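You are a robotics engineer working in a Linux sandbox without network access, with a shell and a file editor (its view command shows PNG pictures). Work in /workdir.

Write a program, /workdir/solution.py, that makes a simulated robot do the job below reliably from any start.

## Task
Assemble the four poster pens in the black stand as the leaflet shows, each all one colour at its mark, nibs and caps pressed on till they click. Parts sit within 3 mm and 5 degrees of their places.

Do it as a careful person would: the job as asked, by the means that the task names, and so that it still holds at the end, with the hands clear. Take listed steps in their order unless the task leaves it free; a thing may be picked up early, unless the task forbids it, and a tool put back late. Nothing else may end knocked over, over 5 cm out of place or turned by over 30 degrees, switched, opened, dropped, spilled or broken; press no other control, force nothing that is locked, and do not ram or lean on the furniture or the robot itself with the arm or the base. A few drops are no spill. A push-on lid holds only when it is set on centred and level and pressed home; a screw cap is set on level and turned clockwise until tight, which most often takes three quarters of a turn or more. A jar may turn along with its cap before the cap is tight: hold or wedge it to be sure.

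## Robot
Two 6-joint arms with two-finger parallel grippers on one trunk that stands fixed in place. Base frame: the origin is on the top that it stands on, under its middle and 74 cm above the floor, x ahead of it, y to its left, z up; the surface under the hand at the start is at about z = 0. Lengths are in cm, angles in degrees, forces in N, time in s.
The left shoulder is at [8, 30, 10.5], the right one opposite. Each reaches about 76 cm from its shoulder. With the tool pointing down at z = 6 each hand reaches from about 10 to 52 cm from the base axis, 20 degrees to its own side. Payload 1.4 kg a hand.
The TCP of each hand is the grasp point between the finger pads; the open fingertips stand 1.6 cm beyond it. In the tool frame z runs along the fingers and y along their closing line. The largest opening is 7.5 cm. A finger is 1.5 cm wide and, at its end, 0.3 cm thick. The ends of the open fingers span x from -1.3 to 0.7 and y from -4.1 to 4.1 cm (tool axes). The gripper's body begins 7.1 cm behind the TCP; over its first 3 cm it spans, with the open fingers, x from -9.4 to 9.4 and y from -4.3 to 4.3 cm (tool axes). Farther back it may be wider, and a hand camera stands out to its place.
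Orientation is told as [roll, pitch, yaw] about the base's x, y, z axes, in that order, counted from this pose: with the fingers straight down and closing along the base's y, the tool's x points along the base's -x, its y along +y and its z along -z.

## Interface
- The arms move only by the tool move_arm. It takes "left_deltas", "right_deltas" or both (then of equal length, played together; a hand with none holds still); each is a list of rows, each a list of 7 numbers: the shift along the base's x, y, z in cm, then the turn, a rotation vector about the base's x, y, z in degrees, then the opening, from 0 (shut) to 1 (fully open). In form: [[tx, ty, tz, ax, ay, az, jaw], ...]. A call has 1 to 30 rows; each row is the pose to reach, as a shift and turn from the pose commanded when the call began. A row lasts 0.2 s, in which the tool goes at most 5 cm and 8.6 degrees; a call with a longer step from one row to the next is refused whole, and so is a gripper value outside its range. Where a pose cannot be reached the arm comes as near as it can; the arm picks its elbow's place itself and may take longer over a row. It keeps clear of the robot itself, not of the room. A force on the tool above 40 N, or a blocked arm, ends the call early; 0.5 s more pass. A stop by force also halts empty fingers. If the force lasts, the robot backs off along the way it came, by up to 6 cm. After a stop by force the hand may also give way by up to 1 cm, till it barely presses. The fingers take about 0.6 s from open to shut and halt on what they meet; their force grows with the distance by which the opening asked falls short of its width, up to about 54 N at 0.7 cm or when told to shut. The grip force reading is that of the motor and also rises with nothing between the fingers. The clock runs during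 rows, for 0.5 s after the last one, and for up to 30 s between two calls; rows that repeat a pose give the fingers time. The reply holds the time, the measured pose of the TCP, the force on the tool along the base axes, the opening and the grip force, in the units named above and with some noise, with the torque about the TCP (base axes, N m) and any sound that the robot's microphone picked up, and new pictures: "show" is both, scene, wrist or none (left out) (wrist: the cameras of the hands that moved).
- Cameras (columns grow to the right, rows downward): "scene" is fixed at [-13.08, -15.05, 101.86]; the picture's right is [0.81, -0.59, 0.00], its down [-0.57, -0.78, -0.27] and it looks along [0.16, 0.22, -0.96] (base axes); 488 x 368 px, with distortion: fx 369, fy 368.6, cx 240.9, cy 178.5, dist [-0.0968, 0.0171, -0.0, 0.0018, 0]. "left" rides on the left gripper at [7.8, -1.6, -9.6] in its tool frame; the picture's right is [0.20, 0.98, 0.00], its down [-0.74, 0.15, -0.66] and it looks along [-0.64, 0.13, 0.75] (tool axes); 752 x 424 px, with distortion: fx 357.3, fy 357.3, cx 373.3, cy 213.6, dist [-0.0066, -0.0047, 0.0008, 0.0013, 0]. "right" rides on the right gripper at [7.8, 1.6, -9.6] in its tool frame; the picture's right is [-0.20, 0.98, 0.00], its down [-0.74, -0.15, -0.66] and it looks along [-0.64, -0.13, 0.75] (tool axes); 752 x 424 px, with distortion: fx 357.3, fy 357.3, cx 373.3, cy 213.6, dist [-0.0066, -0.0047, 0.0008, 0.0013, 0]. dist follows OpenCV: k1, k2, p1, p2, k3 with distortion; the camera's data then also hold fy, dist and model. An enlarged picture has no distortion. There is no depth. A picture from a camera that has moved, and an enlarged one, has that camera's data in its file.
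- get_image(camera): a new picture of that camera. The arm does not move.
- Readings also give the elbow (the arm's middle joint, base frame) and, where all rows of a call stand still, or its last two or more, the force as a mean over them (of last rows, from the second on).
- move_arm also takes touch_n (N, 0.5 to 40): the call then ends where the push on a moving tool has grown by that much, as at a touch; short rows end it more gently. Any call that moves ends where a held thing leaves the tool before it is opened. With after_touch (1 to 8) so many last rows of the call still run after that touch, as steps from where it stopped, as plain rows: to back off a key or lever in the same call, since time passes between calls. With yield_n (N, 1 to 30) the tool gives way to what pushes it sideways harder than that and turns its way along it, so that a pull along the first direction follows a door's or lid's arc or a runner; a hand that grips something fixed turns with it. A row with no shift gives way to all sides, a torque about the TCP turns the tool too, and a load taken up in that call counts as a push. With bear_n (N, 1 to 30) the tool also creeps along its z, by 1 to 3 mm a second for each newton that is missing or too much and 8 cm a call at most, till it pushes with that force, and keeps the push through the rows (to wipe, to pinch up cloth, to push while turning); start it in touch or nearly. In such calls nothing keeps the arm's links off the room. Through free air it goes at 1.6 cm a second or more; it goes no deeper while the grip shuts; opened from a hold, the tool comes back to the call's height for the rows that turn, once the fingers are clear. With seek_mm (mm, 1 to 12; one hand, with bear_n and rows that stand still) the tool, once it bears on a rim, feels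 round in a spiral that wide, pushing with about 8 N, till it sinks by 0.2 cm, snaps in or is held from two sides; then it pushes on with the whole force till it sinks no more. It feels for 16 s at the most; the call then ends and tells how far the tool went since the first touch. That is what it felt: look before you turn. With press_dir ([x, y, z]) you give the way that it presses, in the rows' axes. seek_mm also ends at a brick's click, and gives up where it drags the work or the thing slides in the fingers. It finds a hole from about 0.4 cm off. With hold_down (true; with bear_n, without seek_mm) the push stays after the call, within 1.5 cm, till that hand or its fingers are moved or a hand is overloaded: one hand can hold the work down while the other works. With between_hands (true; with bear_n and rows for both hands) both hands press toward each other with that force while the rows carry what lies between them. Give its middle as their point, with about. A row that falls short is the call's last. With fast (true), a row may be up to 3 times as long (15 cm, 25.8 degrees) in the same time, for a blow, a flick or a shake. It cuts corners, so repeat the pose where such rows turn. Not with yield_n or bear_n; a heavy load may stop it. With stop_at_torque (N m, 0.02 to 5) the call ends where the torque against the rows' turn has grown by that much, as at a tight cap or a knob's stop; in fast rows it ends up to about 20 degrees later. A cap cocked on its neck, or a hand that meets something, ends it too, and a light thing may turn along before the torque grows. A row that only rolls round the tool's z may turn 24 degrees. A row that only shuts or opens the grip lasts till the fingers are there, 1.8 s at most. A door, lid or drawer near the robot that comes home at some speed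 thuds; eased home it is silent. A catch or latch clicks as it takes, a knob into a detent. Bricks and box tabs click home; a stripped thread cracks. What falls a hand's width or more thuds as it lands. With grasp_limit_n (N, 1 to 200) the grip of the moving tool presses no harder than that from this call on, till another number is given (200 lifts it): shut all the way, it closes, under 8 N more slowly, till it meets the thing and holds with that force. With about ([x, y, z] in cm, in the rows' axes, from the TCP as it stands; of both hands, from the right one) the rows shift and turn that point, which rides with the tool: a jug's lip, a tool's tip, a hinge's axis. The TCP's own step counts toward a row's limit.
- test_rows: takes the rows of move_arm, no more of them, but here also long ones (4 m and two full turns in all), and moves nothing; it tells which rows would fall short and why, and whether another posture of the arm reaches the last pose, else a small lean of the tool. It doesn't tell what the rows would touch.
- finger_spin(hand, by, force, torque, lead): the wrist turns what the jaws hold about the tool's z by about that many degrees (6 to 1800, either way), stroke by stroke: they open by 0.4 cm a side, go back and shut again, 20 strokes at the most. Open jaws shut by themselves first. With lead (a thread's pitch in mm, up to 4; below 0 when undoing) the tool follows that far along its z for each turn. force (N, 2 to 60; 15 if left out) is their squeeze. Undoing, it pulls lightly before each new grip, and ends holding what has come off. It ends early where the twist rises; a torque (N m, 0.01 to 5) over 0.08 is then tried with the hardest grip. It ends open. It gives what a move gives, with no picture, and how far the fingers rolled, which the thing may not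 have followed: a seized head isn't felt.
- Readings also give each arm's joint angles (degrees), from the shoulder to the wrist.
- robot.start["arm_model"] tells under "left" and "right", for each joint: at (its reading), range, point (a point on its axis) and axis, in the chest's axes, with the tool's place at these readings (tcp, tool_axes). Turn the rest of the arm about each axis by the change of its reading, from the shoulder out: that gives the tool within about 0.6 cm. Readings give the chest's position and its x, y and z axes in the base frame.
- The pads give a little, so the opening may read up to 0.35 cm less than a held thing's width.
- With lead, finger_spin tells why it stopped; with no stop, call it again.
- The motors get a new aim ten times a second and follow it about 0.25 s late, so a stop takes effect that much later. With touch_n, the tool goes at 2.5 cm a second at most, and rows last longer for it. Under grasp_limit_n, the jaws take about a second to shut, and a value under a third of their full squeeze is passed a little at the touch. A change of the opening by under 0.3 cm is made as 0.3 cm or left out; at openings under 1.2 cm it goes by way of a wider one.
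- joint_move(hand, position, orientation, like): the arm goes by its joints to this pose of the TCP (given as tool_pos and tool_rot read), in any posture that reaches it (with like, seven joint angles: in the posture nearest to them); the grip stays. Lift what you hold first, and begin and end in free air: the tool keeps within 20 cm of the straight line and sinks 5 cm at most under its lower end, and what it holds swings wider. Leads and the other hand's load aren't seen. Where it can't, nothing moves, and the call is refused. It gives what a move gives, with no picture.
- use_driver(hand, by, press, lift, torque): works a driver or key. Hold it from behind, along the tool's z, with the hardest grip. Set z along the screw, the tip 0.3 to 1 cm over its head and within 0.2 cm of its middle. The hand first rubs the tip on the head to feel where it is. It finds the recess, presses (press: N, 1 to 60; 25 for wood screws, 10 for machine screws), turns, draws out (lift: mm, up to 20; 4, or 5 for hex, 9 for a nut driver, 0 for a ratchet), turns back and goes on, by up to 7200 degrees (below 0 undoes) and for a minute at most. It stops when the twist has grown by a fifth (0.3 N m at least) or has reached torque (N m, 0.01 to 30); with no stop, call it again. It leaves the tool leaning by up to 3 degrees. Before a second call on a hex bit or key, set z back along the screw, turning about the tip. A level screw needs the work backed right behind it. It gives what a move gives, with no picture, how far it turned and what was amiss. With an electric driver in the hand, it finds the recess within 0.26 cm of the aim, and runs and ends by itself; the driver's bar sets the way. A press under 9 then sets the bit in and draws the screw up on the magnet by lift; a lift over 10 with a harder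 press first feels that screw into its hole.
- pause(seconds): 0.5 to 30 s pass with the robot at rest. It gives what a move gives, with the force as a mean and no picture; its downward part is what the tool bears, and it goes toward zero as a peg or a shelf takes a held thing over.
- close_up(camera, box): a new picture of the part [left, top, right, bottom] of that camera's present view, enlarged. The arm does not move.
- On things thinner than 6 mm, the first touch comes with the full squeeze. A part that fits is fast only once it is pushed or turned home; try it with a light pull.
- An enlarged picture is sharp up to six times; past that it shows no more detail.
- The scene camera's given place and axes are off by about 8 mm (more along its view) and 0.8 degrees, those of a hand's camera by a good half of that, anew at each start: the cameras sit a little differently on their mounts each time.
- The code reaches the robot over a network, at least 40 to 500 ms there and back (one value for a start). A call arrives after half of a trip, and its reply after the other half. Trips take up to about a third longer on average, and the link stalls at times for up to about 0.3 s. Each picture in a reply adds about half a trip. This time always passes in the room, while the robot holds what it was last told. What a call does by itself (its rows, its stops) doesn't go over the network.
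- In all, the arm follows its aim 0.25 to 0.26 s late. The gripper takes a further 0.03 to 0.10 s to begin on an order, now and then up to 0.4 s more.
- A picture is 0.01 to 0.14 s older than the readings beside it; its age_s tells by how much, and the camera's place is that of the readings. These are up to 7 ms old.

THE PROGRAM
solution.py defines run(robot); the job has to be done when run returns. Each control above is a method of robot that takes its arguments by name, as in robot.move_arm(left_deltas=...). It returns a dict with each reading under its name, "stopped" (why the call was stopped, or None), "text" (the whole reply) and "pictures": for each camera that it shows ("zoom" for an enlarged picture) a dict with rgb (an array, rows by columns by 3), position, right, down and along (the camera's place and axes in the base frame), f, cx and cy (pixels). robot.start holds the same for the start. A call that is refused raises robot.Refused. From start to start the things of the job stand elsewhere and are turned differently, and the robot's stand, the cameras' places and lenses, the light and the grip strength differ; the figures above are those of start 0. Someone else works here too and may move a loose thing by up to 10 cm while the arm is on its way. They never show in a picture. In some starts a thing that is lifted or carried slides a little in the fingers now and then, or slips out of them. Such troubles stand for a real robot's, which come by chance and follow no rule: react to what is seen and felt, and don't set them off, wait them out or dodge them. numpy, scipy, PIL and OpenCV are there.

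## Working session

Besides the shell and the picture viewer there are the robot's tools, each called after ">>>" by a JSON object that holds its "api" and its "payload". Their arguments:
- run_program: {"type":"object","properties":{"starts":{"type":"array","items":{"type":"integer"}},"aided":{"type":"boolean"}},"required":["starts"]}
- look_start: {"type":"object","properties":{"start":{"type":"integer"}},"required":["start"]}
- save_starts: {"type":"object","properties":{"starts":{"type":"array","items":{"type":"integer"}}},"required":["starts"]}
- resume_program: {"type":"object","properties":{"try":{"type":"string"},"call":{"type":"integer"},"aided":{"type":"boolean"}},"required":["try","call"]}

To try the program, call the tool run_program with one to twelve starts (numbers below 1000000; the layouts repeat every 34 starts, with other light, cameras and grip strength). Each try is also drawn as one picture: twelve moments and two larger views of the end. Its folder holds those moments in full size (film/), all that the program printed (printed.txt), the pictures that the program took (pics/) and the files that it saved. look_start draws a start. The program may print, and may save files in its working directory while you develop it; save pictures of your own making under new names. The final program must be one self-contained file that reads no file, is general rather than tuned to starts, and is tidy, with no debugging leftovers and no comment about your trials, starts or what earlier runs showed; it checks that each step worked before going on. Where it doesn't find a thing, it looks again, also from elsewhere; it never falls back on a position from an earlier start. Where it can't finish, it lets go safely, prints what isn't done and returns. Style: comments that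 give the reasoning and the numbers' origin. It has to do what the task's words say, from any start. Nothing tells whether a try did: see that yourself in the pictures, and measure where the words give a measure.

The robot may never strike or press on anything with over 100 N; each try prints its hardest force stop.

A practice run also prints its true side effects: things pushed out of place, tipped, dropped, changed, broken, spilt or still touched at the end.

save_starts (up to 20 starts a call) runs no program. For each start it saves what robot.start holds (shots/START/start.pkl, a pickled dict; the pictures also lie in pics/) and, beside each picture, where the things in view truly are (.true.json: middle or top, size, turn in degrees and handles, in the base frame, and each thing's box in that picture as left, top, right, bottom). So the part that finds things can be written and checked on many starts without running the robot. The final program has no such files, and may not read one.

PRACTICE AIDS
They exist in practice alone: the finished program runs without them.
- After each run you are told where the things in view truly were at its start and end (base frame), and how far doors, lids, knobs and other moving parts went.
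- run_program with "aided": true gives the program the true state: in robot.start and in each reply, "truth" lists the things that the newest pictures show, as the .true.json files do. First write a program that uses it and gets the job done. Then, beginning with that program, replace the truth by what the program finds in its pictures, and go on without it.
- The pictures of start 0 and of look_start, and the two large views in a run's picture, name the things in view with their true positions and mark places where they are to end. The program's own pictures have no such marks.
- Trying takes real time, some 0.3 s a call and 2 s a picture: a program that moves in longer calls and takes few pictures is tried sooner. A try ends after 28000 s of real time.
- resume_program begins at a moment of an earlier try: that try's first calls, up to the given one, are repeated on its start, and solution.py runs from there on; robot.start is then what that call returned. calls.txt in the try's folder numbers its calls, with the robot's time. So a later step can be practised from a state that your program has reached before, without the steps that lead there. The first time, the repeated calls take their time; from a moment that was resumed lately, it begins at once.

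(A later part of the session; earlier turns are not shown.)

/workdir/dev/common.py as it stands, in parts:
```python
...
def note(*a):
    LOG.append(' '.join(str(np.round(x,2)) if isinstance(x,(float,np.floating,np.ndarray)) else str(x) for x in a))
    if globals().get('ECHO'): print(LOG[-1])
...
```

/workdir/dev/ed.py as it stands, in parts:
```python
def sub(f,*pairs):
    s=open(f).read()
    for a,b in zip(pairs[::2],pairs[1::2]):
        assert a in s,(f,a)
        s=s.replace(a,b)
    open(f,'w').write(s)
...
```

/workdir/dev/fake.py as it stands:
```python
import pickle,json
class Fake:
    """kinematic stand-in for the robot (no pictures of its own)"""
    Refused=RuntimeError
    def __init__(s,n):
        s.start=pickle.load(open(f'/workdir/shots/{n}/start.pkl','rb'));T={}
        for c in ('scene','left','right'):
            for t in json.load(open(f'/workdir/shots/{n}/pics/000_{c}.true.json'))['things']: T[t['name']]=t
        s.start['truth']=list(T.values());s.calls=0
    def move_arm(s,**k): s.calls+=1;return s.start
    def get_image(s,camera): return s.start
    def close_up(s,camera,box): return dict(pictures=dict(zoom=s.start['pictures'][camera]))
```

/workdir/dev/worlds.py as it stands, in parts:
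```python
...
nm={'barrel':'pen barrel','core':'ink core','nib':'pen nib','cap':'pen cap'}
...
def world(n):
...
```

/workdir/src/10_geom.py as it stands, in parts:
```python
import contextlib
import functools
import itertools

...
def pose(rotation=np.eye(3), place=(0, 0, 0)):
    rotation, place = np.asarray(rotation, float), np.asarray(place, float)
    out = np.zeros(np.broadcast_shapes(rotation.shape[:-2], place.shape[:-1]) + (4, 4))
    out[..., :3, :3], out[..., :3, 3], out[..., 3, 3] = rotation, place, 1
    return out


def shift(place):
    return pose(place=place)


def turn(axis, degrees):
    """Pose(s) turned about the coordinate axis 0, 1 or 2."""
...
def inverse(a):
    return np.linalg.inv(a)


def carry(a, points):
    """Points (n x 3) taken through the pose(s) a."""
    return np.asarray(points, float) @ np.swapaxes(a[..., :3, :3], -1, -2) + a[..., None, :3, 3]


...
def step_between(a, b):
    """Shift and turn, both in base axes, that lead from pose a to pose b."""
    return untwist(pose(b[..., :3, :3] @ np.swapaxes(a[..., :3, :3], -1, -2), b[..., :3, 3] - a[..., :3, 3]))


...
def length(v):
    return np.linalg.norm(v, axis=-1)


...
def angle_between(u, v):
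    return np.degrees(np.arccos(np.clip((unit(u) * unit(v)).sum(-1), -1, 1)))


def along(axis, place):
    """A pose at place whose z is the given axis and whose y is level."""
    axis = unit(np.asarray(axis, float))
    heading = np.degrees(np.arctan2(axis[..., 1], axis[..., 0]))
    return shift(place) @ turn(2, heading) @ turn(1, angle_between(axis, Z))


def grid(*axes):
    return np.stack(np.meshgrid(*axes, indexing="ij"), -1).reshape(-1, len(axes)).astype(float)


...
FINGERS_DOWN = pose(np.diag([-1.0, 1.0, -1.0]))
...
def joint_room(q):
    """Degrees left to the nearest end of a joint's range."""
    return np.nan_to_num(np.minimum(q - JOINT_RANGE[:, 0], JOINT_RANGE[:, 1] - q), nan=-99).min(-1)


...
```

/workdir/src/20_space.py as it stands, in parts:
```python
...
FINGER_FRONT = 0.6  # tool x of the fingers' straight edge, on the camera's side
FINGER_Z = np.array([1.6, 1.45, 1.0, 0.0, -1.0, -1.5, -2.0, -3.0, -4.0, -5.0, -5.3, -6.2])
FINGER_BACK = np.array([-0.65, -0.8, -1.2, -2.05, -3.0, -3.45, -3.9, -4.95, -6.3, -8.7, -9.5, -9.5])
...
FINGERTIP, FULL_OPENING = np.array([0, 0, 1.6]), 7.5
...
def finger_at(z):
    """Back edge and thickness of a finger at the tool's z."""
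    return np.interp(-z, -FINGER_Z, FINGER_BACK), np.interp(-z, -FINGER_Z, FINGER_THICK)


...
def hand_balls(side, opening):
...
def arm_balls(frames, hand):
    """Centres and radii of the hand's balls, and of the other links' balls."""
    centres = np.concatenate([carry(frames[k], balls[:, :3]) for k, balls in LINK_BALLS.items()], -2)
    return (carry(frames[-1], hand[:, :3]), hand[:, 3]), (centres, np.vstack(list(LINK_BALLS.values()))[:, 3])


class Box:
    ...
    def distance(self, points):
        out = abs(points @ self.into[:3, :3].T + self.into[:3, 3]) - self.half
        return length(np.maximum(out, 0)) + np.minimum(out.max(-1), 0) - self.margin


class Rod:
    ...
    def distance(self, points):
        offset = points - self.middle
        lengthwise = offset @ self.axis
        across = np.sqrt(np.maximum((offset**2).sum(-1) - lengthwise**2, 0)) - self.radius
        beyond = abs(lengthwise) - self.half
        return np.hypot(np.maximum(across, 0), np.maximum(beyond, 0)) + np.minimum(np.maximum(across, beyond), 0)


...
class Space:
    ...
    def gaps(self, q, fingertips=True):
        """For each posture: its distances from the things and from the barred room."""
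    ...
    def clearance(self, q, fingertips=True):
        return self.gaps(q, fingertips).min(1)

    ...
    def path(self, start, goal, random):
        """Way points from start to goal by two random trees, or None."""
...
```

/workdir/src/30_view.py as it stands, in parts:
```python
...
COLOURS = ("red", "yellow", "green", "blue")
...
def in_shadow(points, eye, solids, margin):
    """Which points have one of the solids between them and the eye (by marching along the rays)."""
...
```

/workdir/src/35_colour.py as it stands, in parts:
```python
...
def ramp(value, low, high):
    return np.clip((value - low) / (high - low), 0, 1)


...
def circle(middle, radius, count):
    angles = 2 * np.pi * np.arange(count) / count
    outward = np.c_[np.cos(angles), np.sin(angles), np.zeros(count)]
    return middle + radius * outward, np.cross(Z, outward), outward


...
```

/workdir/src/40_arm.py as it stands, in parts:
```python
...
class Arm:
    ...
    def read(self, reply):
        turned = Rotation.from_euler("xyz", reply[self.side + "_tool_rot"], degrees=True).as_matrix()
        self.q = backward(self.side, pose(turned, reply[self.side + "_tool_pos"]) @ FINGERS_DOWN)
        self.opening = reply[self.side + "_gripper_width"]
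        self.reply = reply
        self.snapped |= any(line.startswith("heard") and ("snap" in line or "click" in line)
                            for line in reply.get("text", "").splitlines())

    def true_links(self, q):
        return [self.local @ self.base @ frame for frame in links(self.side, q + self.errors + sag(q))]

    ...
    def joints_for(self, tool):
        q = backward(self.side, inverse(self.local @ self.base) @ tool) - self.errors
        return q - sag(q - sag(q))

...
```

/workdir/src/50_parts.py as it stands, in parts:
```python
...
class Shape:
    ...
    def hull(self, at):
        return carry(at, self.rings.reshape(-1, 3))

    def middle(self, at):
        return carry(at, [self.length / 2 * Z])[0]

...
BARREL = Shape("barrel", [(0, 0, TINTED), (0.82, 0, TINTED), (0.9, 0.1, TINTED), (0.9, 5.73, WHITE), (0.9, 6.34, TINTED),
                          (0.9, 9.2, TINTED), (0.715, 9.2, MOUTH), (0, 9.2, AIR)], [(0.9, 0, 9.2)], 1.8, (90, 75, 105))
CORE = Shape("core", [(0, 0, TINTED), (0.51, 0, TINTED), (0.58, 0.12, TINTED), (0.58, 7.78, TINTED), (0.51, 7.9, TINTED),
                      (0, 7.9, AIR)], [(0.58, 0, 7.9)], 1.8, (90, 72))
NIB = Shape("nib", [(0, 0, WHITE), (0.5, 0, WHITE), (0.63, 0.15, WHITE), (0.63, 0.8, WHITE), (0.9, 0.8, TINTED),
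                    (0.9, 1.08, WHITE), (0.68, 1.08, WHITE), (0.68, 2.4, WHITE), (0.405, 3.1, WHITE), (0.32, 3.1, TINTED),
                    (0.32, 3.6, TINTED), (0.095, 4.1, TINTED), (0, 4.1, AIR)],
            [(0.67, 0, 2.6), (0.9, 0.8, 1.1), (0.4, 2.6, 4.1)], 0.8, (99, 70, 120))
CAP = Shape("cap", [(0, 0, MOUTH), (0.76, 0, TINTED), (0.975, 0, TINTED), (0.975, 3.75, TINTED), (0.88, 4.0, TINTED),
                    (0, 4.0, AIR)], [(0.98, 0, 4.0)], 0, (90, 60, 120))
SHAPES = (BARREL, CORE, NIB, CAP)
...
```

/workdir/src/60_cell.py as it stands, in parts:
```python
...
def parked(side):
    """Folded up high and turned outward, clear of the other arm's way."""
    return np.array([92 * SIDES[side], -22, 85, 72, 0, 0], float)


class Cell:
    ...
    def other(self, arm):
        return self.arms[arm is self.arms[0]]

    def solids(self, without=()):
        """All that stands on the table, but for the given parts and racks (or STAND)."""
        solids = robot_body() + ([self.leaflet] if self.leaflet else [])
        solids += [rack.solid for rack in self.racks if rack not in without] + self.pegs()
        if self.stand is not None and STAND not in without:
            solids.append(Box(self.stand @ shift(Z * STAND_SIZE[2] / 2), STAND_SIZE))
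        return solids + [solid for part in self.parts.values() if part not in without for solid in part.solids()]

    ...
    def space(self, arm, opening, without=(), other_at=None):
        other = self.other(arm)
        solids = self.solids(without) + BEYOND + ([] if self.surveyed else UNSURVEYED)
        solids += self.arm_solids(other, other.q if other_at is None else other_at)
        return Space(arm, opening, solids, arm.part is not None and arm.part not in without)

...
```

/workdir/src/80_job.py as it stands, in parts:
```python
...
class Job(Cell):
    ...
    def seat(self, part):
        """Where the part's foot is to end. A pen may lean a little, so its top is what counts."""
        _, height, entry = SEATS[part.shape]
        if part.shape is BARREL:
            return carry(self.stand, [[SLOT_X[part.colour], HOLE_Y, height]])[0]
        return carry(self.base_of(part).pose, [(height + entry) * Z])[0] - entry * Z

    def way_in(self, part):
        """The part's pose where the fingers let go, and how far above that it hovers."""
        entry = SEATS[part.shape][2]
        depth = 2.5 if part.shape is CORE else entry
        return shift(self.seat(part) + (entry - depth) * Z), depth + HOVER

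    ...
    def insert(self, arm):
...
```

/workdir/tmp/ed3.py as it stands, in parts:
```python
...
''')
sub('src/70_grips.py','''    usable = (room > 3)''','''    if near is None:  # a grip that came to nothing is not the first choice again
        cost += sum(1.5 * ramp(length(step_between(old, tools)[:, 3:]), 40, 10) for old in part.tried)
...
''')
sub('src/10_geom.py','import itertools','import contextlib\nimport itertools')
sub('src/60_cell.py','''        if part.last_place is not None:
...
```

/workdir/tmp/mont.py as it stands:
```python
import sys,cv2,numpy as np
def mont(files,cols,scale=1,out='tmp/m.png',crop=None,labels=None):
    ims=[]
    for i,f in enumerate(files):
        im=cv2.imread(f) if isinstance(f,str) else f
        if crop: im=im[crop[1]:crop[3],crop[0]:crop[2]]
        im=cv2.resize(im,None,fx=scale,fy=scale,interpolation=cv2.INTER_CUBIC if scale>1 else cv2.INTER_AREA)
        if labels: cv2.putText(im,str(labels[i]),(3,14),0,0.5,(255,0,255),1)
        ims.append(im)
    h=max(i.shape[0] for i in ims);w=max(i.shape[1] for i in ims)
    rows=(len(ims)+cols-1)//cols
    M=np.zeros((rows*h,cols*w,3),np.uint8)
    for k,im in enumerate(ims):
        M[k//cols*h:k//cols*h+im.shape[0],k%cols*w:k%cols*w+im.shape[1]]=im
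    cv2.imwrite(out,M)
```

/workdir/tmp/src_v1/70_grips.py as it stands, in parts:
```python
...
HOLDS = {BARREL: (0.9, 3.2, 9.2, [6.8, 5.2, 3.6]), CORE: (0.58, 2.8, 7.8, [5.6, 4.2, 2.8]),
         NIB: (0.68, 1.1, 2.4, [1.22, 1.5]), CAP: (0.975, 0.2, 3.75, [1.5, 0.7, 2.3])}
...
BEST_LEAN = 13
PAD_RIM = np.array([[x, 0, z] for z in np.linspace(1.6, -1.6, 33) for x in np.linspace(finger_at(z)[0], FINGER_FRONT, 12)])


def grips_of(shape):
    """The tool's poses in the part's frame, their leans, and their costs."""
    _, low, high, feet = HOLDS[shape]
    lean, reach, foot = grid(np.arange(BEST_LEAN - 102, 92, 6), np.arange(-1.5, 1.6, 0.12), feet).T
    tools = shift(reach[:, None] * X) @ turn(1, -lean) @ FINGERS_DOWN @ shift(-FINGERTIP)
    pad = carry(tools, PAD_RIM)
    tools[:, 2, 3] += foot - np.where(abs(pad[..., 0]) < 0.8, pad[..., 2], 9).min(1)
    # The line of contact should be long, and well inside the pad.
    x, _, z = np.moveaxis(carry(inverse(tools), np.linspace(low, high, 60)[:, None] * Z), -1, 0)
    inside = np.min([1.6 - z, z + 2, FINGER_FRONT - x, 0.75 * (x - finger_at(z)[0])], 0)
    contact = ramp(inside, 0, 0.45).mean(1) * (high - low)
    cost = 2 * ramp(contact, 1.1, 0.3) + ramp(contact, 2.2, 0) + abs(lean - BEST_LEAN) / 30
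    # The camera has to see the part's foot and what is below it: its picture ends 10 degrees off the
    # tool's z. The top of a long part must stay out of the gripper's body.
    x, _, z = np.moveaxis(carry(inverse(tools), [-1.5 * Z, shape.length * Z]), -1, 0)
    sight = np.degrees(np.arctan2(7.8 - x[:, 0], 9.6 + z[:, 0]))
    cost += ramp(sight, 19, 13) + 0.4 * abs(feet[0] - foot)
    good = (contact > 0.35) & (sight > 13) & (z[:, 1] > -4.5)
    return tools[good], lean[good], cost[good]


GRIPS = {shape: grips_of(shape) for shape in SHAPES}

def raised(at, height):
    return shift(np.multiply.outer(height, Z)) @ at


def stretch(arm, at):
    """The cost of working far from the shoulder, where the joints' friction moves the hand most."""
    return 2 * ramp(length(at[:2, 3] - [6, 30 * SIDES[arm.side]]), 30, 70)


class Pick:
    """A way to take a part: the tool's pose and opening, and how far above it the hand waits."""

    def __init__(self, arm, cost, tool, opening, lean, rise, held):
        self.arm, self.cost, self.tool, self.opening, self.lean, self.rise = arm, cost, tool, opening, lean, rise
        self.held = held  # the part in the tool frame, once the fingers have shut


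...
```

```bash
cd /workdir && cat dev/ana.py dev/mk.sh && cat > tmp/p5.py <<'E'
exec(open('/workdir/dev/worlds.py').read())
C=dict(rn=(NIB,0),yn=(NIB,1),gn=(NIB,2),bn=(NIB,3),rc=(CAP,0),yc=(CAP,1),gc=(CAP,2),bc=(CAP,3))
for t in sys.argv[1:]:
    n,k=t.split(':');cell=world(int(n));part=cell.parts[C[k]];mid=part.shape.middle(part.pose)
    for q in cell.parts.values():
        if q.shape in (BARREL,CORE) or (part.shape is CAP and q.shape is NIB): q.pose=shift(cell.seat(q));q.fitted=True
    hd=np.degrees(np.arctan2(part.pose[1,2],part.pose[0,2]))
    tr=cell.truth[COLOURS[part.colour]+' '+nm[part.shape.name]]
    print(t,mid.round(2),np.array(tr['centre']),'hd %d tilt %d low %.2f'%(hd,angle_between(part.pose[:3,2],Z),part.shape.hull(part.pose)[:,2].min()),'wall %.2f'%min(s.distance(part.shape.hull(part.pose)).min() for s in cell.solids([part])))
    for arm in cell.arms:
        grips,leans,costs=GRIPS[part.shape];waist=HOLDS[part.shape][0]
        spin, number = grid(np.arange(0,360,6), np.arange(len(grips))).astype(int).T
        tools = along(part.pose[:3, 2], part.pose[:3, 3]) @ turn(2, spin) @ grips[number]
        tips = carry(tools, [[-0.65, 0, 1.6], [FINGER_FRONT, 0, 1.6]])[..., 2].min(1)
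        top = part.shape.hull(part.pose)[:, 2].max();rise = np.maximum(top - tips + 1.5, part.shape.sunk + 1.3)
        room = np.minimum(joint_room(arm.joints_for(tools)), joint_room(arm.joints_for(raised(tools, rise))))
        a=(abs(tools[:, 2, 1]) < 0.23) & (tools[:, 2, 2] < -0.3);b=a&(tips>.05);c=b&(room>3)
        print('  ',arm.side,a.sum(),b.sum(),c.sum(),'leans',sorted(set(leans[number[c]].astype(int).tolist())),end=' ')
        if c.any():
            sp=cell.space(arm,2*waist+.7,[part],other_at=parked(cell.other(arm).side));q=arm.joints_for(tools[c])
            g=sp.gaps(q,False);g2=sp.gaps(q,True);print('body things %.1f barred %.1f both %.1f'%(*g.max(0),g.min(1).max()),'tips %.2f'%g2.min(1).max())
        else: print()
E
python3 tmp/p5.py 0:rc 1:bn 2:gn 5:rn 8:yn 10:bn 11:rn 12:rn 13:rn 15:yn 17:rn 21:gn 22:bn 24:bn 26:gn 27:yn 33:bn
```

```text
import glob,sys,time,json
exec(''.join(open(f).read() for f in sorted(glob.glob('/workdir/src/*.py')))+open('/workdir/dev/common.py').read())
sys.path[:0]=['/workdir/tmp','/workdir/dev']
from mont import mont
import fake
def unpack(d,arms):
    a=arms[d['side']];a.q=d['q'];a.opening=d['opening'];a.white=d['white']
    return View(dict(rgb=cv2.imdecode(d['rgb'],1),f=d['f'][0],fy=d['f'][1],cx=d['centre'][0],cy=d['centre'][1],dist=d['dist']),a)
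def draw(v,pts,im=None,col=(255,0,255)):
    im=v.rgb[...,::-1].copy() if im is None else im
    if len(pts):
      for u in v.project(pts): cv2.circle(im,tuple((u*16).round().astype(int)),14,col,-1,cv2.LINE_AA,4)
    return im
def load9(n):
    D=pickle.load(open(f'/workdir/runs/009_start{n}/cal.pkl','rb'));arms={h:Arm(fake.Fake(n),h) for h in SIDES}
    for F in D['fingers']:
        V=[unpack(d,arms) for d in F];V[0].arm.mount=V[0].arm.finger_mount=find_mount(V)[0]
    sight=[];views=[]
    for P,cmd,dq in D['views']:
        V=[unpack(d,arms) for d in P];views+=V;f=find_stand(V[-1]) or find_stand(V[0])
        if f is None: continue
        f=fit_outline(V,stand_outline(),f.pose,[2]*3+[6]*3,0.15);sight.append((V[0],inverse(V[0].camera)@f.pose,f.covariance))
    return D,arms,views,sight
def load(path,n=None):
    n=int(path.split('start')[1].split('/')[0])%34 if n is None else n
    D=pickle.load(open(path,'rb'));cell=Job(fake.Fake(n));set_calib(cell,D['calib']);arms={a.side:a for a in cell.arms}
    cell.views=[unpack(d,arms) for d in D['views']];cell.truth={t['name']:t for t in fake.Fake(n).start['truth']}
    return cell,D
def bgr(v): return v.rgb[...,::-1].copy()
def fit_params(setg,g,items,its=4,reach=2.5,prior=None,show=True):
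    """items: [view, outline factory, pose, prior pose, spread]; per-view poses are free within spread"""
    g=np.array(g,float);n=len(g);g0=g.copy()
    for it in range(its):
        H=np.diag(1/np.array(prior if prior is not None else [1.]*n)**2);b=H@(g0-g);rs=[];fo=[]
        for s in items:
            v,mk,at,pr,sp=s;setg(g);f=fit_outline([v],mk(),at,sp,0.12 if it<2 else .03,pr);at=s[2]=f.pose;fo.append(f.found)
            P,T,O,suits=mk()(v,at)
            if not len(P): continue
            px=v.project(carry(at,P));nn=unit(v.project(carry(at,P+.01*T))-px)[:,::-1]*[1,-1];nn*=np.sign(((v.project(carry(at,P+.01*O))-px)*nn).sum(1))[:,None]
            r=reach*(3 if it<2 else 1);m,w=find_edges(v,px,nn,r,suits);J=[]
            try:
                for k in range(n):
                    setg(g+1e-6*np.eye(n)[k]);J.append(((v.project(carry(at,mk()(v,at)[0]))-px)*nn).sum(1)/1e-6)
            except ValueError: continue
            for k in range(6): J.append(((v.project(carry(at@twist(1e-4*np.eye(6)[k]),P))-px)*nn).sum(1)/1e-4)
            J=np.array(J).T;w=w/(1+(m/(.3*r))**2)**2/2.25;A=(J.T*w)@J;c=(J.T*w)@m;S=np.diag(1/np.array(sp,float)**2);A[n:,n:]+=S;c[n:]-=S@untwist(inverse(pr)@at)
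            K=A[:n,n:]@np.linalg.inv(A[n:,n:]);H=H+A[:n,:n]-K@A[n:,:n];b=b+c[:n]-K@c[n:];rs.append(np.median(abs(m)))
        g=g+np.linalg.solve(H,b)
    setg(g)
    if show: print(len(rs),np.round(g,3).tolist(),'+-',np.round(np.sqrt(np.diag(np.linalg.inv(H))),3).tolist(),'res %.2f found %.2f'%(np.mean(rs),np.mean(fo)))
    return g
def show_fit(v,outline,at,size=320):
    P,T,O,suits=outline(v,at);px=v.project(carry(at,P));nn=unit(v.project(carry(at,P+.01*T))-px)[:,::-1]*[1,-1];nn*=np.sign(((v.project(carry(at,P+.01*O))-px)*nn).sum(1))[:,None]
    m,w=find_edges(v,px,nn,2.0,suits);c=(px.min(0)+px.max(0))/2;r=max(np.ptp(px,axis=0))/2+10;s=size/2/r
    im=cv2.warpAffine(bgr(v),np.c_[s*np.eye(2),size/2-s*c],(size,size),flags=cv2.INTER_CUBIC)
    for u,mm,ww in zip((px-c)*s+size/2,m,w): cv2.circle(im,tuple((u*16).round().astype(int)),20,(255,255,0) if abs(mm)<1.2 and ww>.15 else (255,0,255) if ww<=.15 else (0,0,0),-1,cv2.LINE_AA,4)
    return im

def shots(path,sel=None,cols=4,scale=.64):
    cell,D=load(path);arms={a.side:a for a in cell.arms};parts={p.name:p for p in cell.parts.values()};out=[]
    for k,(d,local,fits) in enumerate(D['shots']):
        if sel is not None and k not in sel: continue
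        arms[d['side']].local=local;v=unpack(d,arms);im=bgr(v)
        for what,name,rel in fits:
            at=v.camera@rel;draw(v,carry(at,parts[name].outline()(v,at)[0]),im,(255,0,255) if what!='target' else (255,255,0))
        cv2.putText(im,'%d %s'%(k,fits[-1][0]),(8,28),0,.9,(0,0,255),2);out.append(cv2.resize(im,(752,424)))
    mont(out,cols,scale,out='/workdir/tmp/a.png')
#!/bin/bash
cd /workdir; cat src/*.py dev/common.py "$@" > solution.py; python3 -m py_compile solution.py
0:rc [29.1   3.54  0.98] [29.2  3.5  1. ] hd -49 tilt 90 low 0.00 wall 1.04
   left 5025 2226 243 leans [79, 85, 91] body things 0.0 barred 3.0 both 0.0 tips 0.02
   right 5025 2226 2188 leans [-89, -83, -77, -71, -65, -59, -53, -47, -41, -35, -29, -23, 19, 25, 31, 37, 43, 49, 55, 61, 67, 73, 79, 85, 91] body things 0.5 barred 3.0 both 0.5 tips 0.29
1:bn [ 12.35 -15.26   0.73] [ 12.  -14.9   0.7] hd -87 tilt 100 low 0.00 wall 2.09
   left 1975 291 0 leans [] 
   right 1975 291 107 leans [-71, -65, -59, -53, -47, -41, -35, -29, 31, 37, 43, 49, 55, 61, 67, 73, 79] body things 0.8 barred 1.0 both 0.4 tips 0.08
2:gn [11.95  4.37  0.73] [11.8  4.4  0.7] hd 114 tilt 101 low 0.00 wall 1.43
   left 1921 287 34 leans [-71, -65, -59, -53, -47, -41] body things 0.6 barred 3.0 both 0.2 tips -0.13
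   right 1921 287 43 leans [79, 85, 91] body things -1.3 barred 3.0 both -1.3 tips -1.29Traceback (most recent call last):
  File "/workdir/tmp/p5.py", line 8, in <module>
    tr=cell.truth[COLOURS[part.colour]+' '+nm[part.shape.name]]
       ~~~~~~~~~~^^^^^^^^^^^^^^^^^^^^^^^^^^^^^^^^^^^^^^^^^^^^^^
KeyError: 'red pen nib'
```

```bash
cd /workdir && python3 - <<'E'
s=open('tmp/p5.py').read()
s=s.replace("tr=cell.truth[COLOURS[part.colour]+' '+nm[part.shape.name]]","tr=cell.truth.get(COLOURS[part.colour]+' '+nm[part.shape.name],{'centre':[0]})")
s=s.replace("'tips %.2f'%g2.min(1).max())","'tips %.2f'%g2.min(1).max(),end=' ');k=g.min(1).argmax();H=sp.hand[sp.hand[:,2]<-1.5];(hc,hr),(ac,ar)=arm_balls(arm.true_links(q[k]),H);D=np.array([s.distance(hc)-hr for s in sp.solids]+[hc[:,2]-hr]);i,j=np.unravel_index(D.argmin(),D.shape);print('lean',leans[number[c]][k],'solid',sp.solids[i].middle.round(0) if i<len(sp.solids) else 'table',H[j].round(1),D.min().round(1))")
open('tmp/p5.py','w').write(s)
E
python3 tmp/p5.py 0:rc 1:bn 2:gn 5:rn 8:yn 10:bn 11:rn 12:rn 13:rn 15:yn 17:rn 21:gn 22:bn 24:bn 26:gn 27:yn 33:bn | sed 's/leans \[\([-0-9]*\),.*, \([-0-9]*\)\] body/leans \1..\2 body/'; python3 tmp/p4.py 0:rc 1:bn 2:gn
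```

```text
0:rc [29.1   3.54  0.98] [29.2  3.5  1. ] hd -49 tilt 90 low 0.00 wall 1.04
   left 5025 2226 243 leans 79..91 body things 0.0 barred 3.0 both 0.0 tips 0.02 lean 85.0 solid [67.  0.  0.] [-9.5  3.8 -6.2  0. ] 0.0
   right 5025 2226 2188 leans -89..91 body things 0.5 barred 3.0 both 0.5 tips 0.29 lean -77.0 solid [67.  0.  0.] [  8.7   1.8 -10.8   2. ] 0.5
1:bn [ 12.35 -15.26   0.73] [ 12.  -14.9   0.7] hd -87 tilt 100 low 0.00 wall 2.09
   left 1975 291 0 leans [] 
   right 1975 291 107 leans -71..79 body things 0.8 barred 1.0 both 0.4 tips 0.08 lean -65.0 solid [  6. -30.   7.] [  8.7   1.8 -10.8   2. ] 0.4
2:gn [11.95  4.37  0.73] [11.8  4.4  0.7] hd 114 tilt 101 low 0.00 wall 1.43
   left 1921 287 34 leans -71..-41 body things 0.6 barred 3.0 both 0.2 tips -0.13 lean -71.0 solid [ 7. 13.  6.] [  5.5  -1.2 -11.3   0.9] 0.2
   right 1921 287 43 leans 79..91 body things -1.3 barred 3.0 both -1.3 tips -1.29 lean 91.0 solid [ 7. 13.  6.] [-8.3 -1.1 -7.3  1.2] -1.3
5:rn [ 11.01 -10.38   0.76] [0] hd 108 tilt 97 low 0.00 wall 1.55
   left 1975 355 99 leans -83..-29 body things 1.0 barred 3.0 both 1.0 tips -0.02 lean -83.0 solid [0. 0. 4.] [  8.7  -1.8 -10.8   2. ] 1.0
   right 1975 355 159 leans 55..91 body things 1.0 barred 0.8 both 0.8 tips 0.28 lean 91.0 solid [0. 0. 4.] [-8.3  3.3 -7.3  1.2] 1.0
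8:yn [13.02 -8.71  0.73] [13.1 -8.6  0.7] hd 64 tilt 100 low 0.00 wall 0.26
   left 1975 293 74 leans -71..-29 body things 2.2 barred 3.0 both 2.2 tips -0.29 lean -71.0 solid [ 19. -12.   1.] [ 0.6  1.  -2.3  0. ] 2.2
   right 1975 293 110 leans 73..91 body things 2.3 barred 3.0 both 2.3 tips -0.14 lean 91.0 solid [ 19. -12.   1.] [-4.2 -1.  -2.3  0. ] 2.3
10:bn [ 13.29 -12.27   0.74] [ 12.7 -12.1   0.7] hd -70 tilt 101 low 0.00 wall 0.59
   left 1921 287 0 leans [] 
   right 1921 287 245 leans -71..91 body things 2.2 barred 3.0 both 2.2 tips -0.14 lean -71.0 solid [ 19. -12.   1.] [ 0.6 -1.  -2.3  0. ] 2.2
11:rn [ 16.62 -22.03   0.73] [ 16.9 -22.    0.7] hd 11 tilt 100 low 0.00 wall 0.15
   left 1975 293 15 leans -71..91 body things 1.6 barred 3.0 both 1.6 tips -0.51 lean -71.0 solid [ 19. -12.   1.] [ 0.6 -2.2 -2.3  0. ] 1.6
   right 1975 293 135 leans 61..91 body things 1.9 barred 3.0 both 1.9 tips -0.41 lean 91.0 solid [ 22. -19.   2.] [-4.2  2.2 -2.3  0. ] 1.9
12:rn [ 12.98 -20.2    0.73] [0] hd -54 tilt 100 low 0.00 wall 0.40
   left 1975 293 0 leans [] 
   right 1975 293 233 leans -83..91 body things 2.6 barred 3.0 both 2.3 tips -0.18 lean 91.0 solid [ 19. -12.   1.] [-3.   2.2 -2.3  0. ] 2.3
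13:rn [ 19.46 -23.71   0.78] [0] hd -160 tilt 96 low 0.00 wall 1.40
   left 2055 420 0 leans [] 
   right 2055 420 31 leans -83..-59 body things -0.1 barred -5.0 both -5.0 tips -4.97 lean -71.0 solid [  6. -30.   7.] [  8.7   1.8 -10.8   2. ] -1.1
15:yn [11.17 -7.85  0.76] [11.1 -7.6  0.7] hd 154 tilt 97 low 0.00 wall 1.22
   left 1975 365 365 leans -83..91 body things -0.5 barred 0.4 both -0.5 tips -0.46 lean -83.0 solid [0. 0. 4.] [  8.7  -1.8 -10.8   2. ] -0.5
   right 1975 365 235 leans -83..91 body things -1.2 barred -2.8 both -2.8 tips -2.78 lean -83.0 solid [-11.   0.  46.] [  8.7   1.8 -10.8   2. ] -1.2
17:rn [ 12.19 -19.91   0.73] [ 12.3 -19.6   0.7] hd -60 tilt 100 low 0.00 wall 1.29
   left 1975 291 0 leans [] 
   right 1975 291 232 leans -71..91 body things 2.4 barred 1.8 both 1.6 tips 0.13 lean -71.0 solid [ 19. -11.   1.] [ 0.6 -2.2 -2.3  0. ] 1.6
21:gn [11.87 15.45  0.73] [11.9 15.5  0.7] hd 112 tilt 100 low 0.00 wall 1.15
   left 1975 293 6 leans [-71, -65] body things -1.9 barred -2.8 both -2.8 tips -2.76 lean -71.0 solid [ 6. 30.  7.] [  8.7  -1.8 -10.8   2. ] -1.9
   right 1975 293 0 leans [] 
22:bn [ 11.27 -12.19   0.77] [ 11.3 -12.2   0.7] hd 141 tilt 97 low 0.00 wall 1.01
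   left 2023 392 105 leans -83..-29 body things -0.3 barred 2.2 both -0.3 tips -0.33 lean -83.0 solid [0. 0. 4.] [  8.7  -1.8 -10.8   2. ] -0.3
   right 2023 392 219 leans -83..91 body things 1.3 barred -0.4 both -0.4 tips -0.36 lean 91.0 solid [0. 0. 4.] [-8.3 -3.3 -7.3  1.2] 1.2
24:bn [ 12.7  -11.     0.73] [ 12.7 -11.    0.7] hd -69 tilt 100 low 0.00 wall 0.47
   left 1975 291 0 leans [] 
   right 1975 291 197 leans -71..85 body things 2.2 barred 3.0 both 2.2 tips -0.20 lean -71.0 solid [ 19. -11.   1.] [ 0.6 -1.  -2.3  0. ] 2.2
26:gn [13.6  -0.7   0.73] [13.6 -0.7  0.7] hd 177 tilt 100 low 0.00 wall 0.39
   left 1975 291 259 leans -71..91 body things -1.8 barred -4.4 both -4.4 tips -4.43 lean 91.0 solid [0. 0. 4.] [-8.3  1.1 -7.3  1.2] -1.9
   right 1975 291 259 leans -71..91 body things -1.8 barred -4.3 both -4.3 tips -4.33 lean 91.0 solid [0. 0. 4.] [-8.3 -1.1 -7.3  1.2] -2.0
27:yn [13.54  9.22  0.73] [13.4  9.3  0.7] hd -79 tilt 100 low 0.00 wall 0.19
   left 1921 285 114 leans 67..91 body things 2.0 barred 3.0 both 2.0 tips -0.37 lean 91.0 solid [12.  3.  1.] [-4.2 -2.2 -2.3  0. ] 2.0
   right 1921 285 66 leans -71..-29 body things 2.2 barred 3.0 both 2.2 tips -0.45 lean -71.0 solid [19.  8.  1.] [ 0.6 -1.  -2.3  0. ] 2.2
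from truth 33 red core
33:bn [11.96 -8.74  0.73] [12.  -8.5  0.7] hd -95 tilt 100 low 0.00 wall 1.38
   left 1975 291 18 leans [91] body things -0.0 barred 2.5 both -0.0 tips -0.02 lean 91.0 solid [19. -2.  1.] [-1.8  2.2 -2.3  0. ] 2.4
   right 1975 291 29 leans -71..-47 body things 2.0 barred -0.7 both -0.7 tips -0.65 lean -71.0 solid [19. -2.  1.] [ 0.6 -2.2 -2.3  0. ] 1.6
0:rc [29.  4.] hd -49 wall 1.0 l: 0.0t(0) J 1.1t(3) 1.6t(8) | r: 0.0t(0) 0.9t(1) 1.6t(6) J
1:bn [ 12. -15.] hd -87 wall 2.1 l: 1.9b(7) J 2.1t(6) 1.7t(7) | r: -0.8b(0) 1.8t(8) 3.0t(18) 3.0t(9)
2:gn [12.  4.] hd 114 wall 1.4 l: J 1.2t(4) 1.2t(6) 1.6t(5) | r: 1.6t(9) J -5.9b(0) 1.6t(5)
```

```bash
cd /workdir && cp -r src tmp/src_v2 && cat dev/ed.py && python3 - <<'E'
import sys;sys.path.insert(0,'dev')
from ed import *
f='src/70_grips.py'
s=open(f).read()
a=s.index('def grips_of(shape):');b=s.index('def raised(')
s=s[:a]+'''def fitting_grips(shape):
    """Grips with which a part can be put in: the tool's poses in its frame, leans, widths and costs."""
    waist, low, high, feet = HOLDS[shape]
    lean, reach, foot = grid(np.arange(BEST_LEAN - 102, 92, 6), np.arange(-1.5, 1.6, 0.12), feet).T
    tools = shift(reach[:, None] * X) @ turn(1, -lean) @ FINGERS_DOWN @ shift(-FINGERTIP)
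    pad = carry(tools, PAD_RIM)
    tools[:, 2, 3] += foot - np.where(abs(pad[..., 0]) < 0.8, pad[..., 2], 9).min(1)
    # The line of contact should be long, and well inside the pad.
    x, _, z = np.moveaxis(carry(inverse(tools), np.linspace(low, high, 60)[:, None] * Z), -1, 0)
    inside = np.min([1.6 - z, z + 2, FINGER_FRONT - x, 0.75 * (x - finger_at(z)[0])], 0)
    contact = ramp(inside, 0, 0.45).mean(1) * (high - low)
    cost = 2 * ramp(contact, 1.1, 0.3) + ramp(contact, 2.2, 0) + abs(lean - BEST_LEAN) / 30
    # The camera has to see the part's foot and what is below it: its picture ends 10 degrees off the
    # tool's z. The top of a long part must stay out of the gripper's body.
    x, _, z = np.moveaxis(carry(inverse(tools), [-1.5 * Z, shape.length * Z]), -1, 0)
    sight = np.degrees(np.arctan2(7.8 - x[:, 0], 9.6 + z[:, 0]))
    cost += ramp(sight, 19, 13) + 0.4 * abs(feet[0] - foot)
    good = (contact > 0.35) & (sight > 13) & (z[:, 1] > -4.5)
    return tools[good], lean[good], np.full(good.sum(), 2 * waist), cost[good]


def rough_grips(shape):
    """Grips that only have to lay a part down elsewhere: anywhere across it, or end to end."""
    top = HOLDS[shape][2]
    lean, height, depth = grid(np.r_[-130:-40:10, 50:140:10], np.linspace(0.4, top - 0.4, 5), [1.25, 1.0, 0.7, 0.4]).T
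    tools = shift(height[:, None] * Z) @ turn(1, -lean) @ FINGERS_DOWN @ shift(-depth[:, None] * Z)
    across = tools, lean, 0 * lean + 2 * shape.radius, ramp(depth, 0.9, 1.4) + abs(2 * height / top - 1) + abs(abs(lean) - 90) / 60
    side, x, depth = grid([-90, 90], [0.3, 0, -0.35], [1.35, 1.1, 0.8, 0.5]).T
    tools = shift(shape.length / 2 * Z) @ turn(0, side) @ shift(-np.c_[x, 0 * x, depth])
    ends = tools, 2 * side, 0 * side + shape.length, ramp(depth, 0.9, 1.4) + abs(x) + 1.5 * (shape is NIB)
    return tuple(map(np.concatenate, zip(across, ends))) if shape.length < FULL_OPENING - 1.5 else across


GRIPS = {(shape, rough): (rough_grips if rough else fitting_grips)(shape) for shape in SHAPES for rough in (False, True)}


'''+s[b:]
a=s.index('class Pick:')
s=s[:a]+'''@dataclasses.dataclass
class Pick:
    """A way to take a part."""

    arm: Arm
    rough: bool
    lean: float
    tool: np.ndarray
    rise: float  # how far above that pose the hand waits
    opening: float
    width: float  # the opening and the part's pose in the tool frame, once the fingers have shut
    held: np.ndarray
    cost: float


def picks(cell, arm, part, rough, near=None):
    """Yields the best pick at each lean, the likeliest leans first; near limits them to one hand pose."""
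    grips, leans, widths, costs = GRIPS[part.shape, rough]
    upright = abs(part.pose[2, 2]) > 0.9
    spin, number = grid(np.arange(0, 360, 15 if upright else 6), np.arange(len(grips))).astype(int).T
    tools = along(part.pose[:3, 2], part.pose[:3, 3]) @ turn(2, spin) @ grips[number]
    tips = carry(tools, TIP_CORNERS)[..., 2].min(1)
    usable = (abs(tools[:, 2, 1]) < 0.23) & (tools[:, 2, 2] < -0.3) & (tips > 0.05)
    spin, number, tools, tips = spin[usable], number[usable], tools[usable], tips[usable]
    # The hand may sag by a centimetre on arrival; on the way back the part has to leave its hole.
    rise = np.maximum(part.shape.hull(part.pose)[:, 2].max() - tips + 1.5, part.shape.sunk + 1.3)
    room = np.minimum(joint_room(arm.joints_for(tools)), joint_room(arm.joints_for(raised(tools, rise))))
    cost = costs[number] + ramp(room, 15, 3) + 5 * abs(tools[:, 2, 1]) + stretch(arm, part.pose)
    usable = room > 3
    if near is None:  # a grip that came to nothing is not the first choice again
        cost += sum(1.5 * ramp(length(step_between(old, tools)[:, 3:]), 40, 10) for old in part.tried)
    else:
        apart = length(step_between(near.tool, tools)[:, 3:])
        usable, cost = usable & (apart < 25) & (abs(leans[number] - near.lean) < 13), cost + apart / 8
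    # The gaps between the part and the two fingers; in a tight spot one or both have to be small.
    gaps = [(0.65, 0.65), (0.35, 0.35)] if upright else list(itertools.product((0.65, 0.35, 0.2, 0.05), repeat=2))
    local = [solid for solid in cell.solids([part]) if solid.distance(part.pose[None, :3, 3])[0] < part.shape.length + 4]
    space = cell.space(arm, 0, [part], other_at=parked(cell.other(arm).side))
    for lean in sorted(set(leans[number[usable]]), key=lambda lean: cost[usable & (leans[number] == lean)].min()):
        rows = np.flatnonzero(usable & (leans[number] == lean))
        if upright:  # nothing limits the depth of the grip, so the best few will do
            rows = rows[costs[number[rows]] <= np.sort(np.unique(costs[number[rows]]))[:3][-1]]
        width, options = widths[number[rows[0]]], []
        for a, b in gaps:
            beside, points = tools[rows] @ shift(Y * (a - b) / 2), hand_balls(arm.side, width + a + b)
            points = carry(beside, points[points[:, 2] > -1.5, :3])
            # Raised a little, the fingers' clearance is that to the sides and not that to what is below.
            touch, side = (np.min([solid.distance(points + height * Z).min(1) for solid in local]
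                                  + [points[..., 2].min(1) + height], 0) for height in (0, 0.35))
            play = np.minimum(side, min(a, b))
            total = cost[rows] + 4 * ramp(play, 0.35, 0) + 0.5 * ramp(min(a, b), 0.65, 0.05) + 0.3 * ramp(touch, 0.15, 0)
            options += [(total[k], rows[k], width + a + b, beside[k]) for k in np.flatnonzero((touch > 0.02) & (side > 0.04))]
        # The hand's body fares much the same in all options with one spin.
        options = list({spin[option[1]]: option for option in sorted(options, key=lambda option: -option[0])}.values())
        if not options:
            continue
        total, row, opening, tool = map(np.array, zip(*options))
        q = arm.joints_for(np.array([tool, raised(tool, rise[row])]))
        body = space.opened(opening.max()).clearance(q.reshape(-1, 6), fingertips=False).reshape(2, -1).min(0)
        total = np.where(body > 0.4, total + 2 * ramp(body, 1.5, 0.4), np.inf)
        k, row = total.argmin(), row[total.argmin()]
        if body[k] > 0.4:
            yield Pick(arm, rough, lean, tool[k], rise[row], opening[k], width, inverse(turn(2, spin[row]) @ grips[number[row]]), total[k])


def placings(cell, arm, part, held, width, goal, rise):
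    """The best tool pose that puts the held part at goal, coming from rise cm above; and its cost."""
    tools = goal @ turn(2, np.arange(0, 360, 10)) @ inverse(held)
    q = arm.joints_for(raised(tools[:, None], np.array([0, rise / 2, rise])))
    room = joint_room(q).min(1)
    tools, q, room = tools[room > 1], q[room > 1], room[room > 1]
    if not len(tools):
        return None, np.inf
    pen = [other for other in cell.parts.values() if other.colour == part.colour and other.fitted]
    space = cell.space(arm, width + 1, [part] + pen, other_at=parked(cell.other(arm).side))
    clear = space.clearance(q.reshape(-1, 6)).reshape(-1, 3).min(1)
    # The camera should see the place past the other pens.
    eyes = (raised(tools, rise) @ arm.mount)[:, :3, 3]
    mouth, others = carry(goal, circle(Z * (rise - 1.5), 1.0, 8)[0]), cell.solids([part] + pen)
    hidden = np.array([free > 0.2 and in_shadow(mouth, eye, others, 0.1).mean() for eye, free in zip(eyes, clear)])
    cost = 2 * ramp(clear, 1.8, 0.4) + 1.5 * ramp(room, 20, 4) + 3 * hidden + 1.5 * stretch(arm, goal) + abs(q[:, 0, 4]) / 90
    # The grip that comes about differs a little from the planned one, so plans should not go to the limits.
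    cost += 4 * ramp(clear, 0.7, 0.2) + 4 * ramp(room, 6, 1)
    cost[clear <= 0.2] = np.inf
    return tools[cost.argmin()], cost.min()


def plan(cell, part, goal=None, rise=0, rough=False):
    """The cheapest pick (from which the part can be put at goal) or None; and the cost of it all."""
    best, best_cost = None, np.inf
    for arm in cell.arms:
        for pick in picks(cell, arm, part, rough):
            if pick.cost > best_cost + 1.5:
                break
            cost = pick.cost + 0.3 * (abs(arm.q - parked(arm.side)).max() < 8)
            if cost < best_cost and goal is not None:
                cost += placings(cell, arm, part, pick.held, pick.width, goal, rise)[1]
            if cost < best_cost:
                best, best_cost = pick, cost
    note("plan", part.name, "rough" * rough, best and '%s lean %d open %.2f cost %.2f %.2f' % (best.arm.side, best.lean, best.opening, best.cost, best_cost), best and best.held[:3, 3])
    return best, best_cost
'''
s=s.replace('''PAD_RIM = np''','''TIP_CORNERS = [[FINGER_BACK[0], 0, FINGER_Z[0]], [FINGER_FRONT, 0, FINGER_Z[0]]]
PAD_RIM = np''')
s=s.replace("    space = cell.space(arm, 0, [part], other_at=parked(cell.other(arm).side))\n","")
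s=s.replace("        body = space.opened(opening.max()).clearance(","        space = cell.space(arm, opening.max(), [part], other_at=parked(cell.other(arm).side))\n        body = space.clearance(")
open(f,'w').write(s)
sub('src/10_geom.py','import contextlib\n','import contextlib\nimport dataclasses\n')
E
cat > tmp/p3.py <<'E'
exec(open('/workdir/dev/worlds.py').read())
def d(pk,c): return '-' if pk is None else '%s%d %.1f/%.1f'%(pk.arm.side[0],pk.lean,pk.cost,c)
for n in map(int,sys.argv[1:]):
    cell=world(n);t=time.process_time();row=[]
    for shape in SHAPES:
        left=[cell.parts[shape,c] for c in range(4)];worst=0
        for p in sorted(left,key=lambda p:p.pose[2,2]<.9):
            pk,tot=plan(cell,p,*cell.way_in(p))
            if tot>7.5 or (pk and pk.cost>5):
                row.append('%s%s[%d]:%s R:%s'%(p.name[0],shape.name[:3],angle_between(p.pose[:3,2],Z),d(pk,tot),d(*plan(cell,p,rough=True)).split('/')[0]))
            p.pose=shift(cell.seat(p));p.fitted=True
    print(n,'%ds'%(time.process_time()-t),' | '.join(row),flush=True)
E
export OMP_NUM_THREADS=1 OPENBLAS_NUM_THREADS=1; (timeout 560 python3 tmp/p3.py $(seq 0 16) > tmp/o1.txt 2>&1 &  timeout 560 python3 tmp/p3.py $(seq 17 33) > tmp/o2.txt 2>&1; wait); cat tmp/o1.txt tmp/o2.txt
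```

```text
def sub(f,*pairs):
    s=open(f).read()
    for a,b in zip(pairs[::2],pairs[1::2]):
        assert a in s,(f,a)
        s=s.replace(a,b)
    open(f,'w').write(s)
def cut(f,a,b,new):
    s=open(f).read();i=s.index(a);j=s.index(b,i) if b else len(s);open(f,'w').write(s[:i]+new+s[j:])
0 20s rnib[97]:r79 7.4/8.5 R:r90 3.0 | gnib[100]:r91 11.5/18.5 R:l100 1.1 | rcap[90]:- R:l-180 1.5
1 20s gnib[101]:l-71 9.9/13.6 R:l-90 0.7 | bnib[100]:- R:r-110 0.5
2 29s gnib[101]:- R:l-110 1.5 | rcap[88]:- R:l-180 2.0
3 41s rnib[100]:r85 9.0/11.4 R:r-90 3.0 | gnib[100]:r85 7.9/10.0 R:l100 1.9 | bnib[101]:r85 10.3/12.1 R:l100 1.5 | rcap[54]:- R:- | gcap[91]:r-59 3.2/11.5 R:r-90 0.1
4 19s bnib[98]:l-77 8.9/11.9 R:r100 0.4
5 22s rnib[97]:- R:r110 0.5 | bnib[101]:r85 9.2/11.2 R:l-90 4.9 | ycap[88]:r73 3.6/8.0 R:r90 0.1
6 20s gnib[99]:r85 8.2/10.2 R:l-90 4.6 | rcap[91]:- R:r180 5.3
from truth 7 yellow barrel
7 28s gcor[179]:- R:l-130 1.2 | gnib[96]:- R:r-90 0.2
8 23s rnib[97]:r85 9.7/11.8 R:r100 1.9 | ynib[100]:- R:r100 2.7 | gnib[97]:- R:r-90 0.4 | rcap[87]:l55 3.4/9.5 R:r180 1.6
9 31s ynib[67]:l43 6.1/6.9 R:l80 7.9 | gnib[100]:- R:l-180 6.7 | bnib[97]:l-59 7.4/8.5 R:l-110 1.4
10 17s bnib[101]:- R:r-100 2.4 | rcap[90]:r79 6.8/7.8 R:r180 0.5
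11 16s rnib[100]:- R:r180 7.0 | gnib[100]:r67 6.8/8.4 R:r-90 0.2 | gcap[89]:r91 5.4/7.4 R:r-90 0.1
12 17s rnib[100]:- R:r-90 3.3
13 17s rnib[96]:- R:r-180 3.0 | gnib[96]:- R:l90 3.0 | rcap[89]:r85 8.2/9.7 R:l180 0.6
14 15s rnib[100]:- R:r180 6.0 | ynib[100]:r85 7.4/11.8 R:r100 0.4 | rcap[123]:- R:r130 1.7 | gcap[121]:- R:r120 1.1
15 16s ynib[97]:- R:l-100 0.9 | bnib[100]:- R:l130 4.9
16 22s bnib[101]:l-71 7.3/9.2 R:r100 0.4 | rcap[87]:r85 5.8/9.5 R:l-80 0.8
17 16s rnib[100]:r85 9.4/11.5 R:r-100 2.7
18 16s ynib[99]:l73 7.6/14.0 R:l100 2.4 | rcap[89]:- R:l-180 0.0
19 24s gnib[100]:r-59 4.8/8.2 R:r-80 0.7
20 17s 
21 17s rcor[0]:- R:l50 0.7 | rnib[67]:r67 3.4/9.2 R:l70 1.6 | gnib[100]:- R:l-100 1.8 | rcap[0]:- R:l50 0.7 | gcap[91]:- R:l90 3.2
22 21s bnib[97]:- R:r100 0.4
23 21s ynib[100]:r91 9.2/16.5 R:l-90 1.2 | gnib[98]:r91 9.8/17.1 R:l-110 5.1 | bnib[100]:- R:r-80 0.7
24 22s gnib[100]:- R:r-90 0.6 | bnib[100]:- R:r-80 3.1
25 19s gnib[100]:r-59 4.8/8.3 R:r-90 0.5
26 24s gnib[100]:- R:r180 5.7
27 24s ynib[100]:- R:r180 9.9 | gnib[100]:- R:l90 1.6 | bnib[100]:- R:l90 0.2 | ycap[90]:- R:l-180 0.1
28 21s rnib[101]:- R:l130 4.4 | gnib[100]:r-71 5.5/10.4 R:r-80 0.7 | bnib[97]:r85 8.9/12.0 R:l-80 1.9
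29 16s rnib[99]:r91 7.7/14.6 R:r180 3.8 | ynib[99]:l73 8.1/10.3 R:r-90 0.5 | gnib[96]:l73 9.3/13.2 R:r-90 0.3 | bcap[87]:- R:r-90 0.1
30 12s gnib[100]:- R:r-90 0.5
31 30s rnib[97]:l-53 10.9/12.2 R:r180 3.2 | bnib[100]:r85 7.1/9.3 R:r-90 0.3 | rcap[87]:r85 5.5/6.8 R:r180 1.2 | gcap[90]:- R:r-180 0.0
32 22s rnib[100]:- R:- | ynib[98]:- R:r110 0.5 | rcap[88]:r79 6.9/10.3 R:l180 0.4
from truth 33 red core
33 29s rnib[69]:l-47 5.5/6.3 R:r80 0.7 | bnib[100]:- R:r-80 0.4 | rcap[90]:- R:r180 2.8
```

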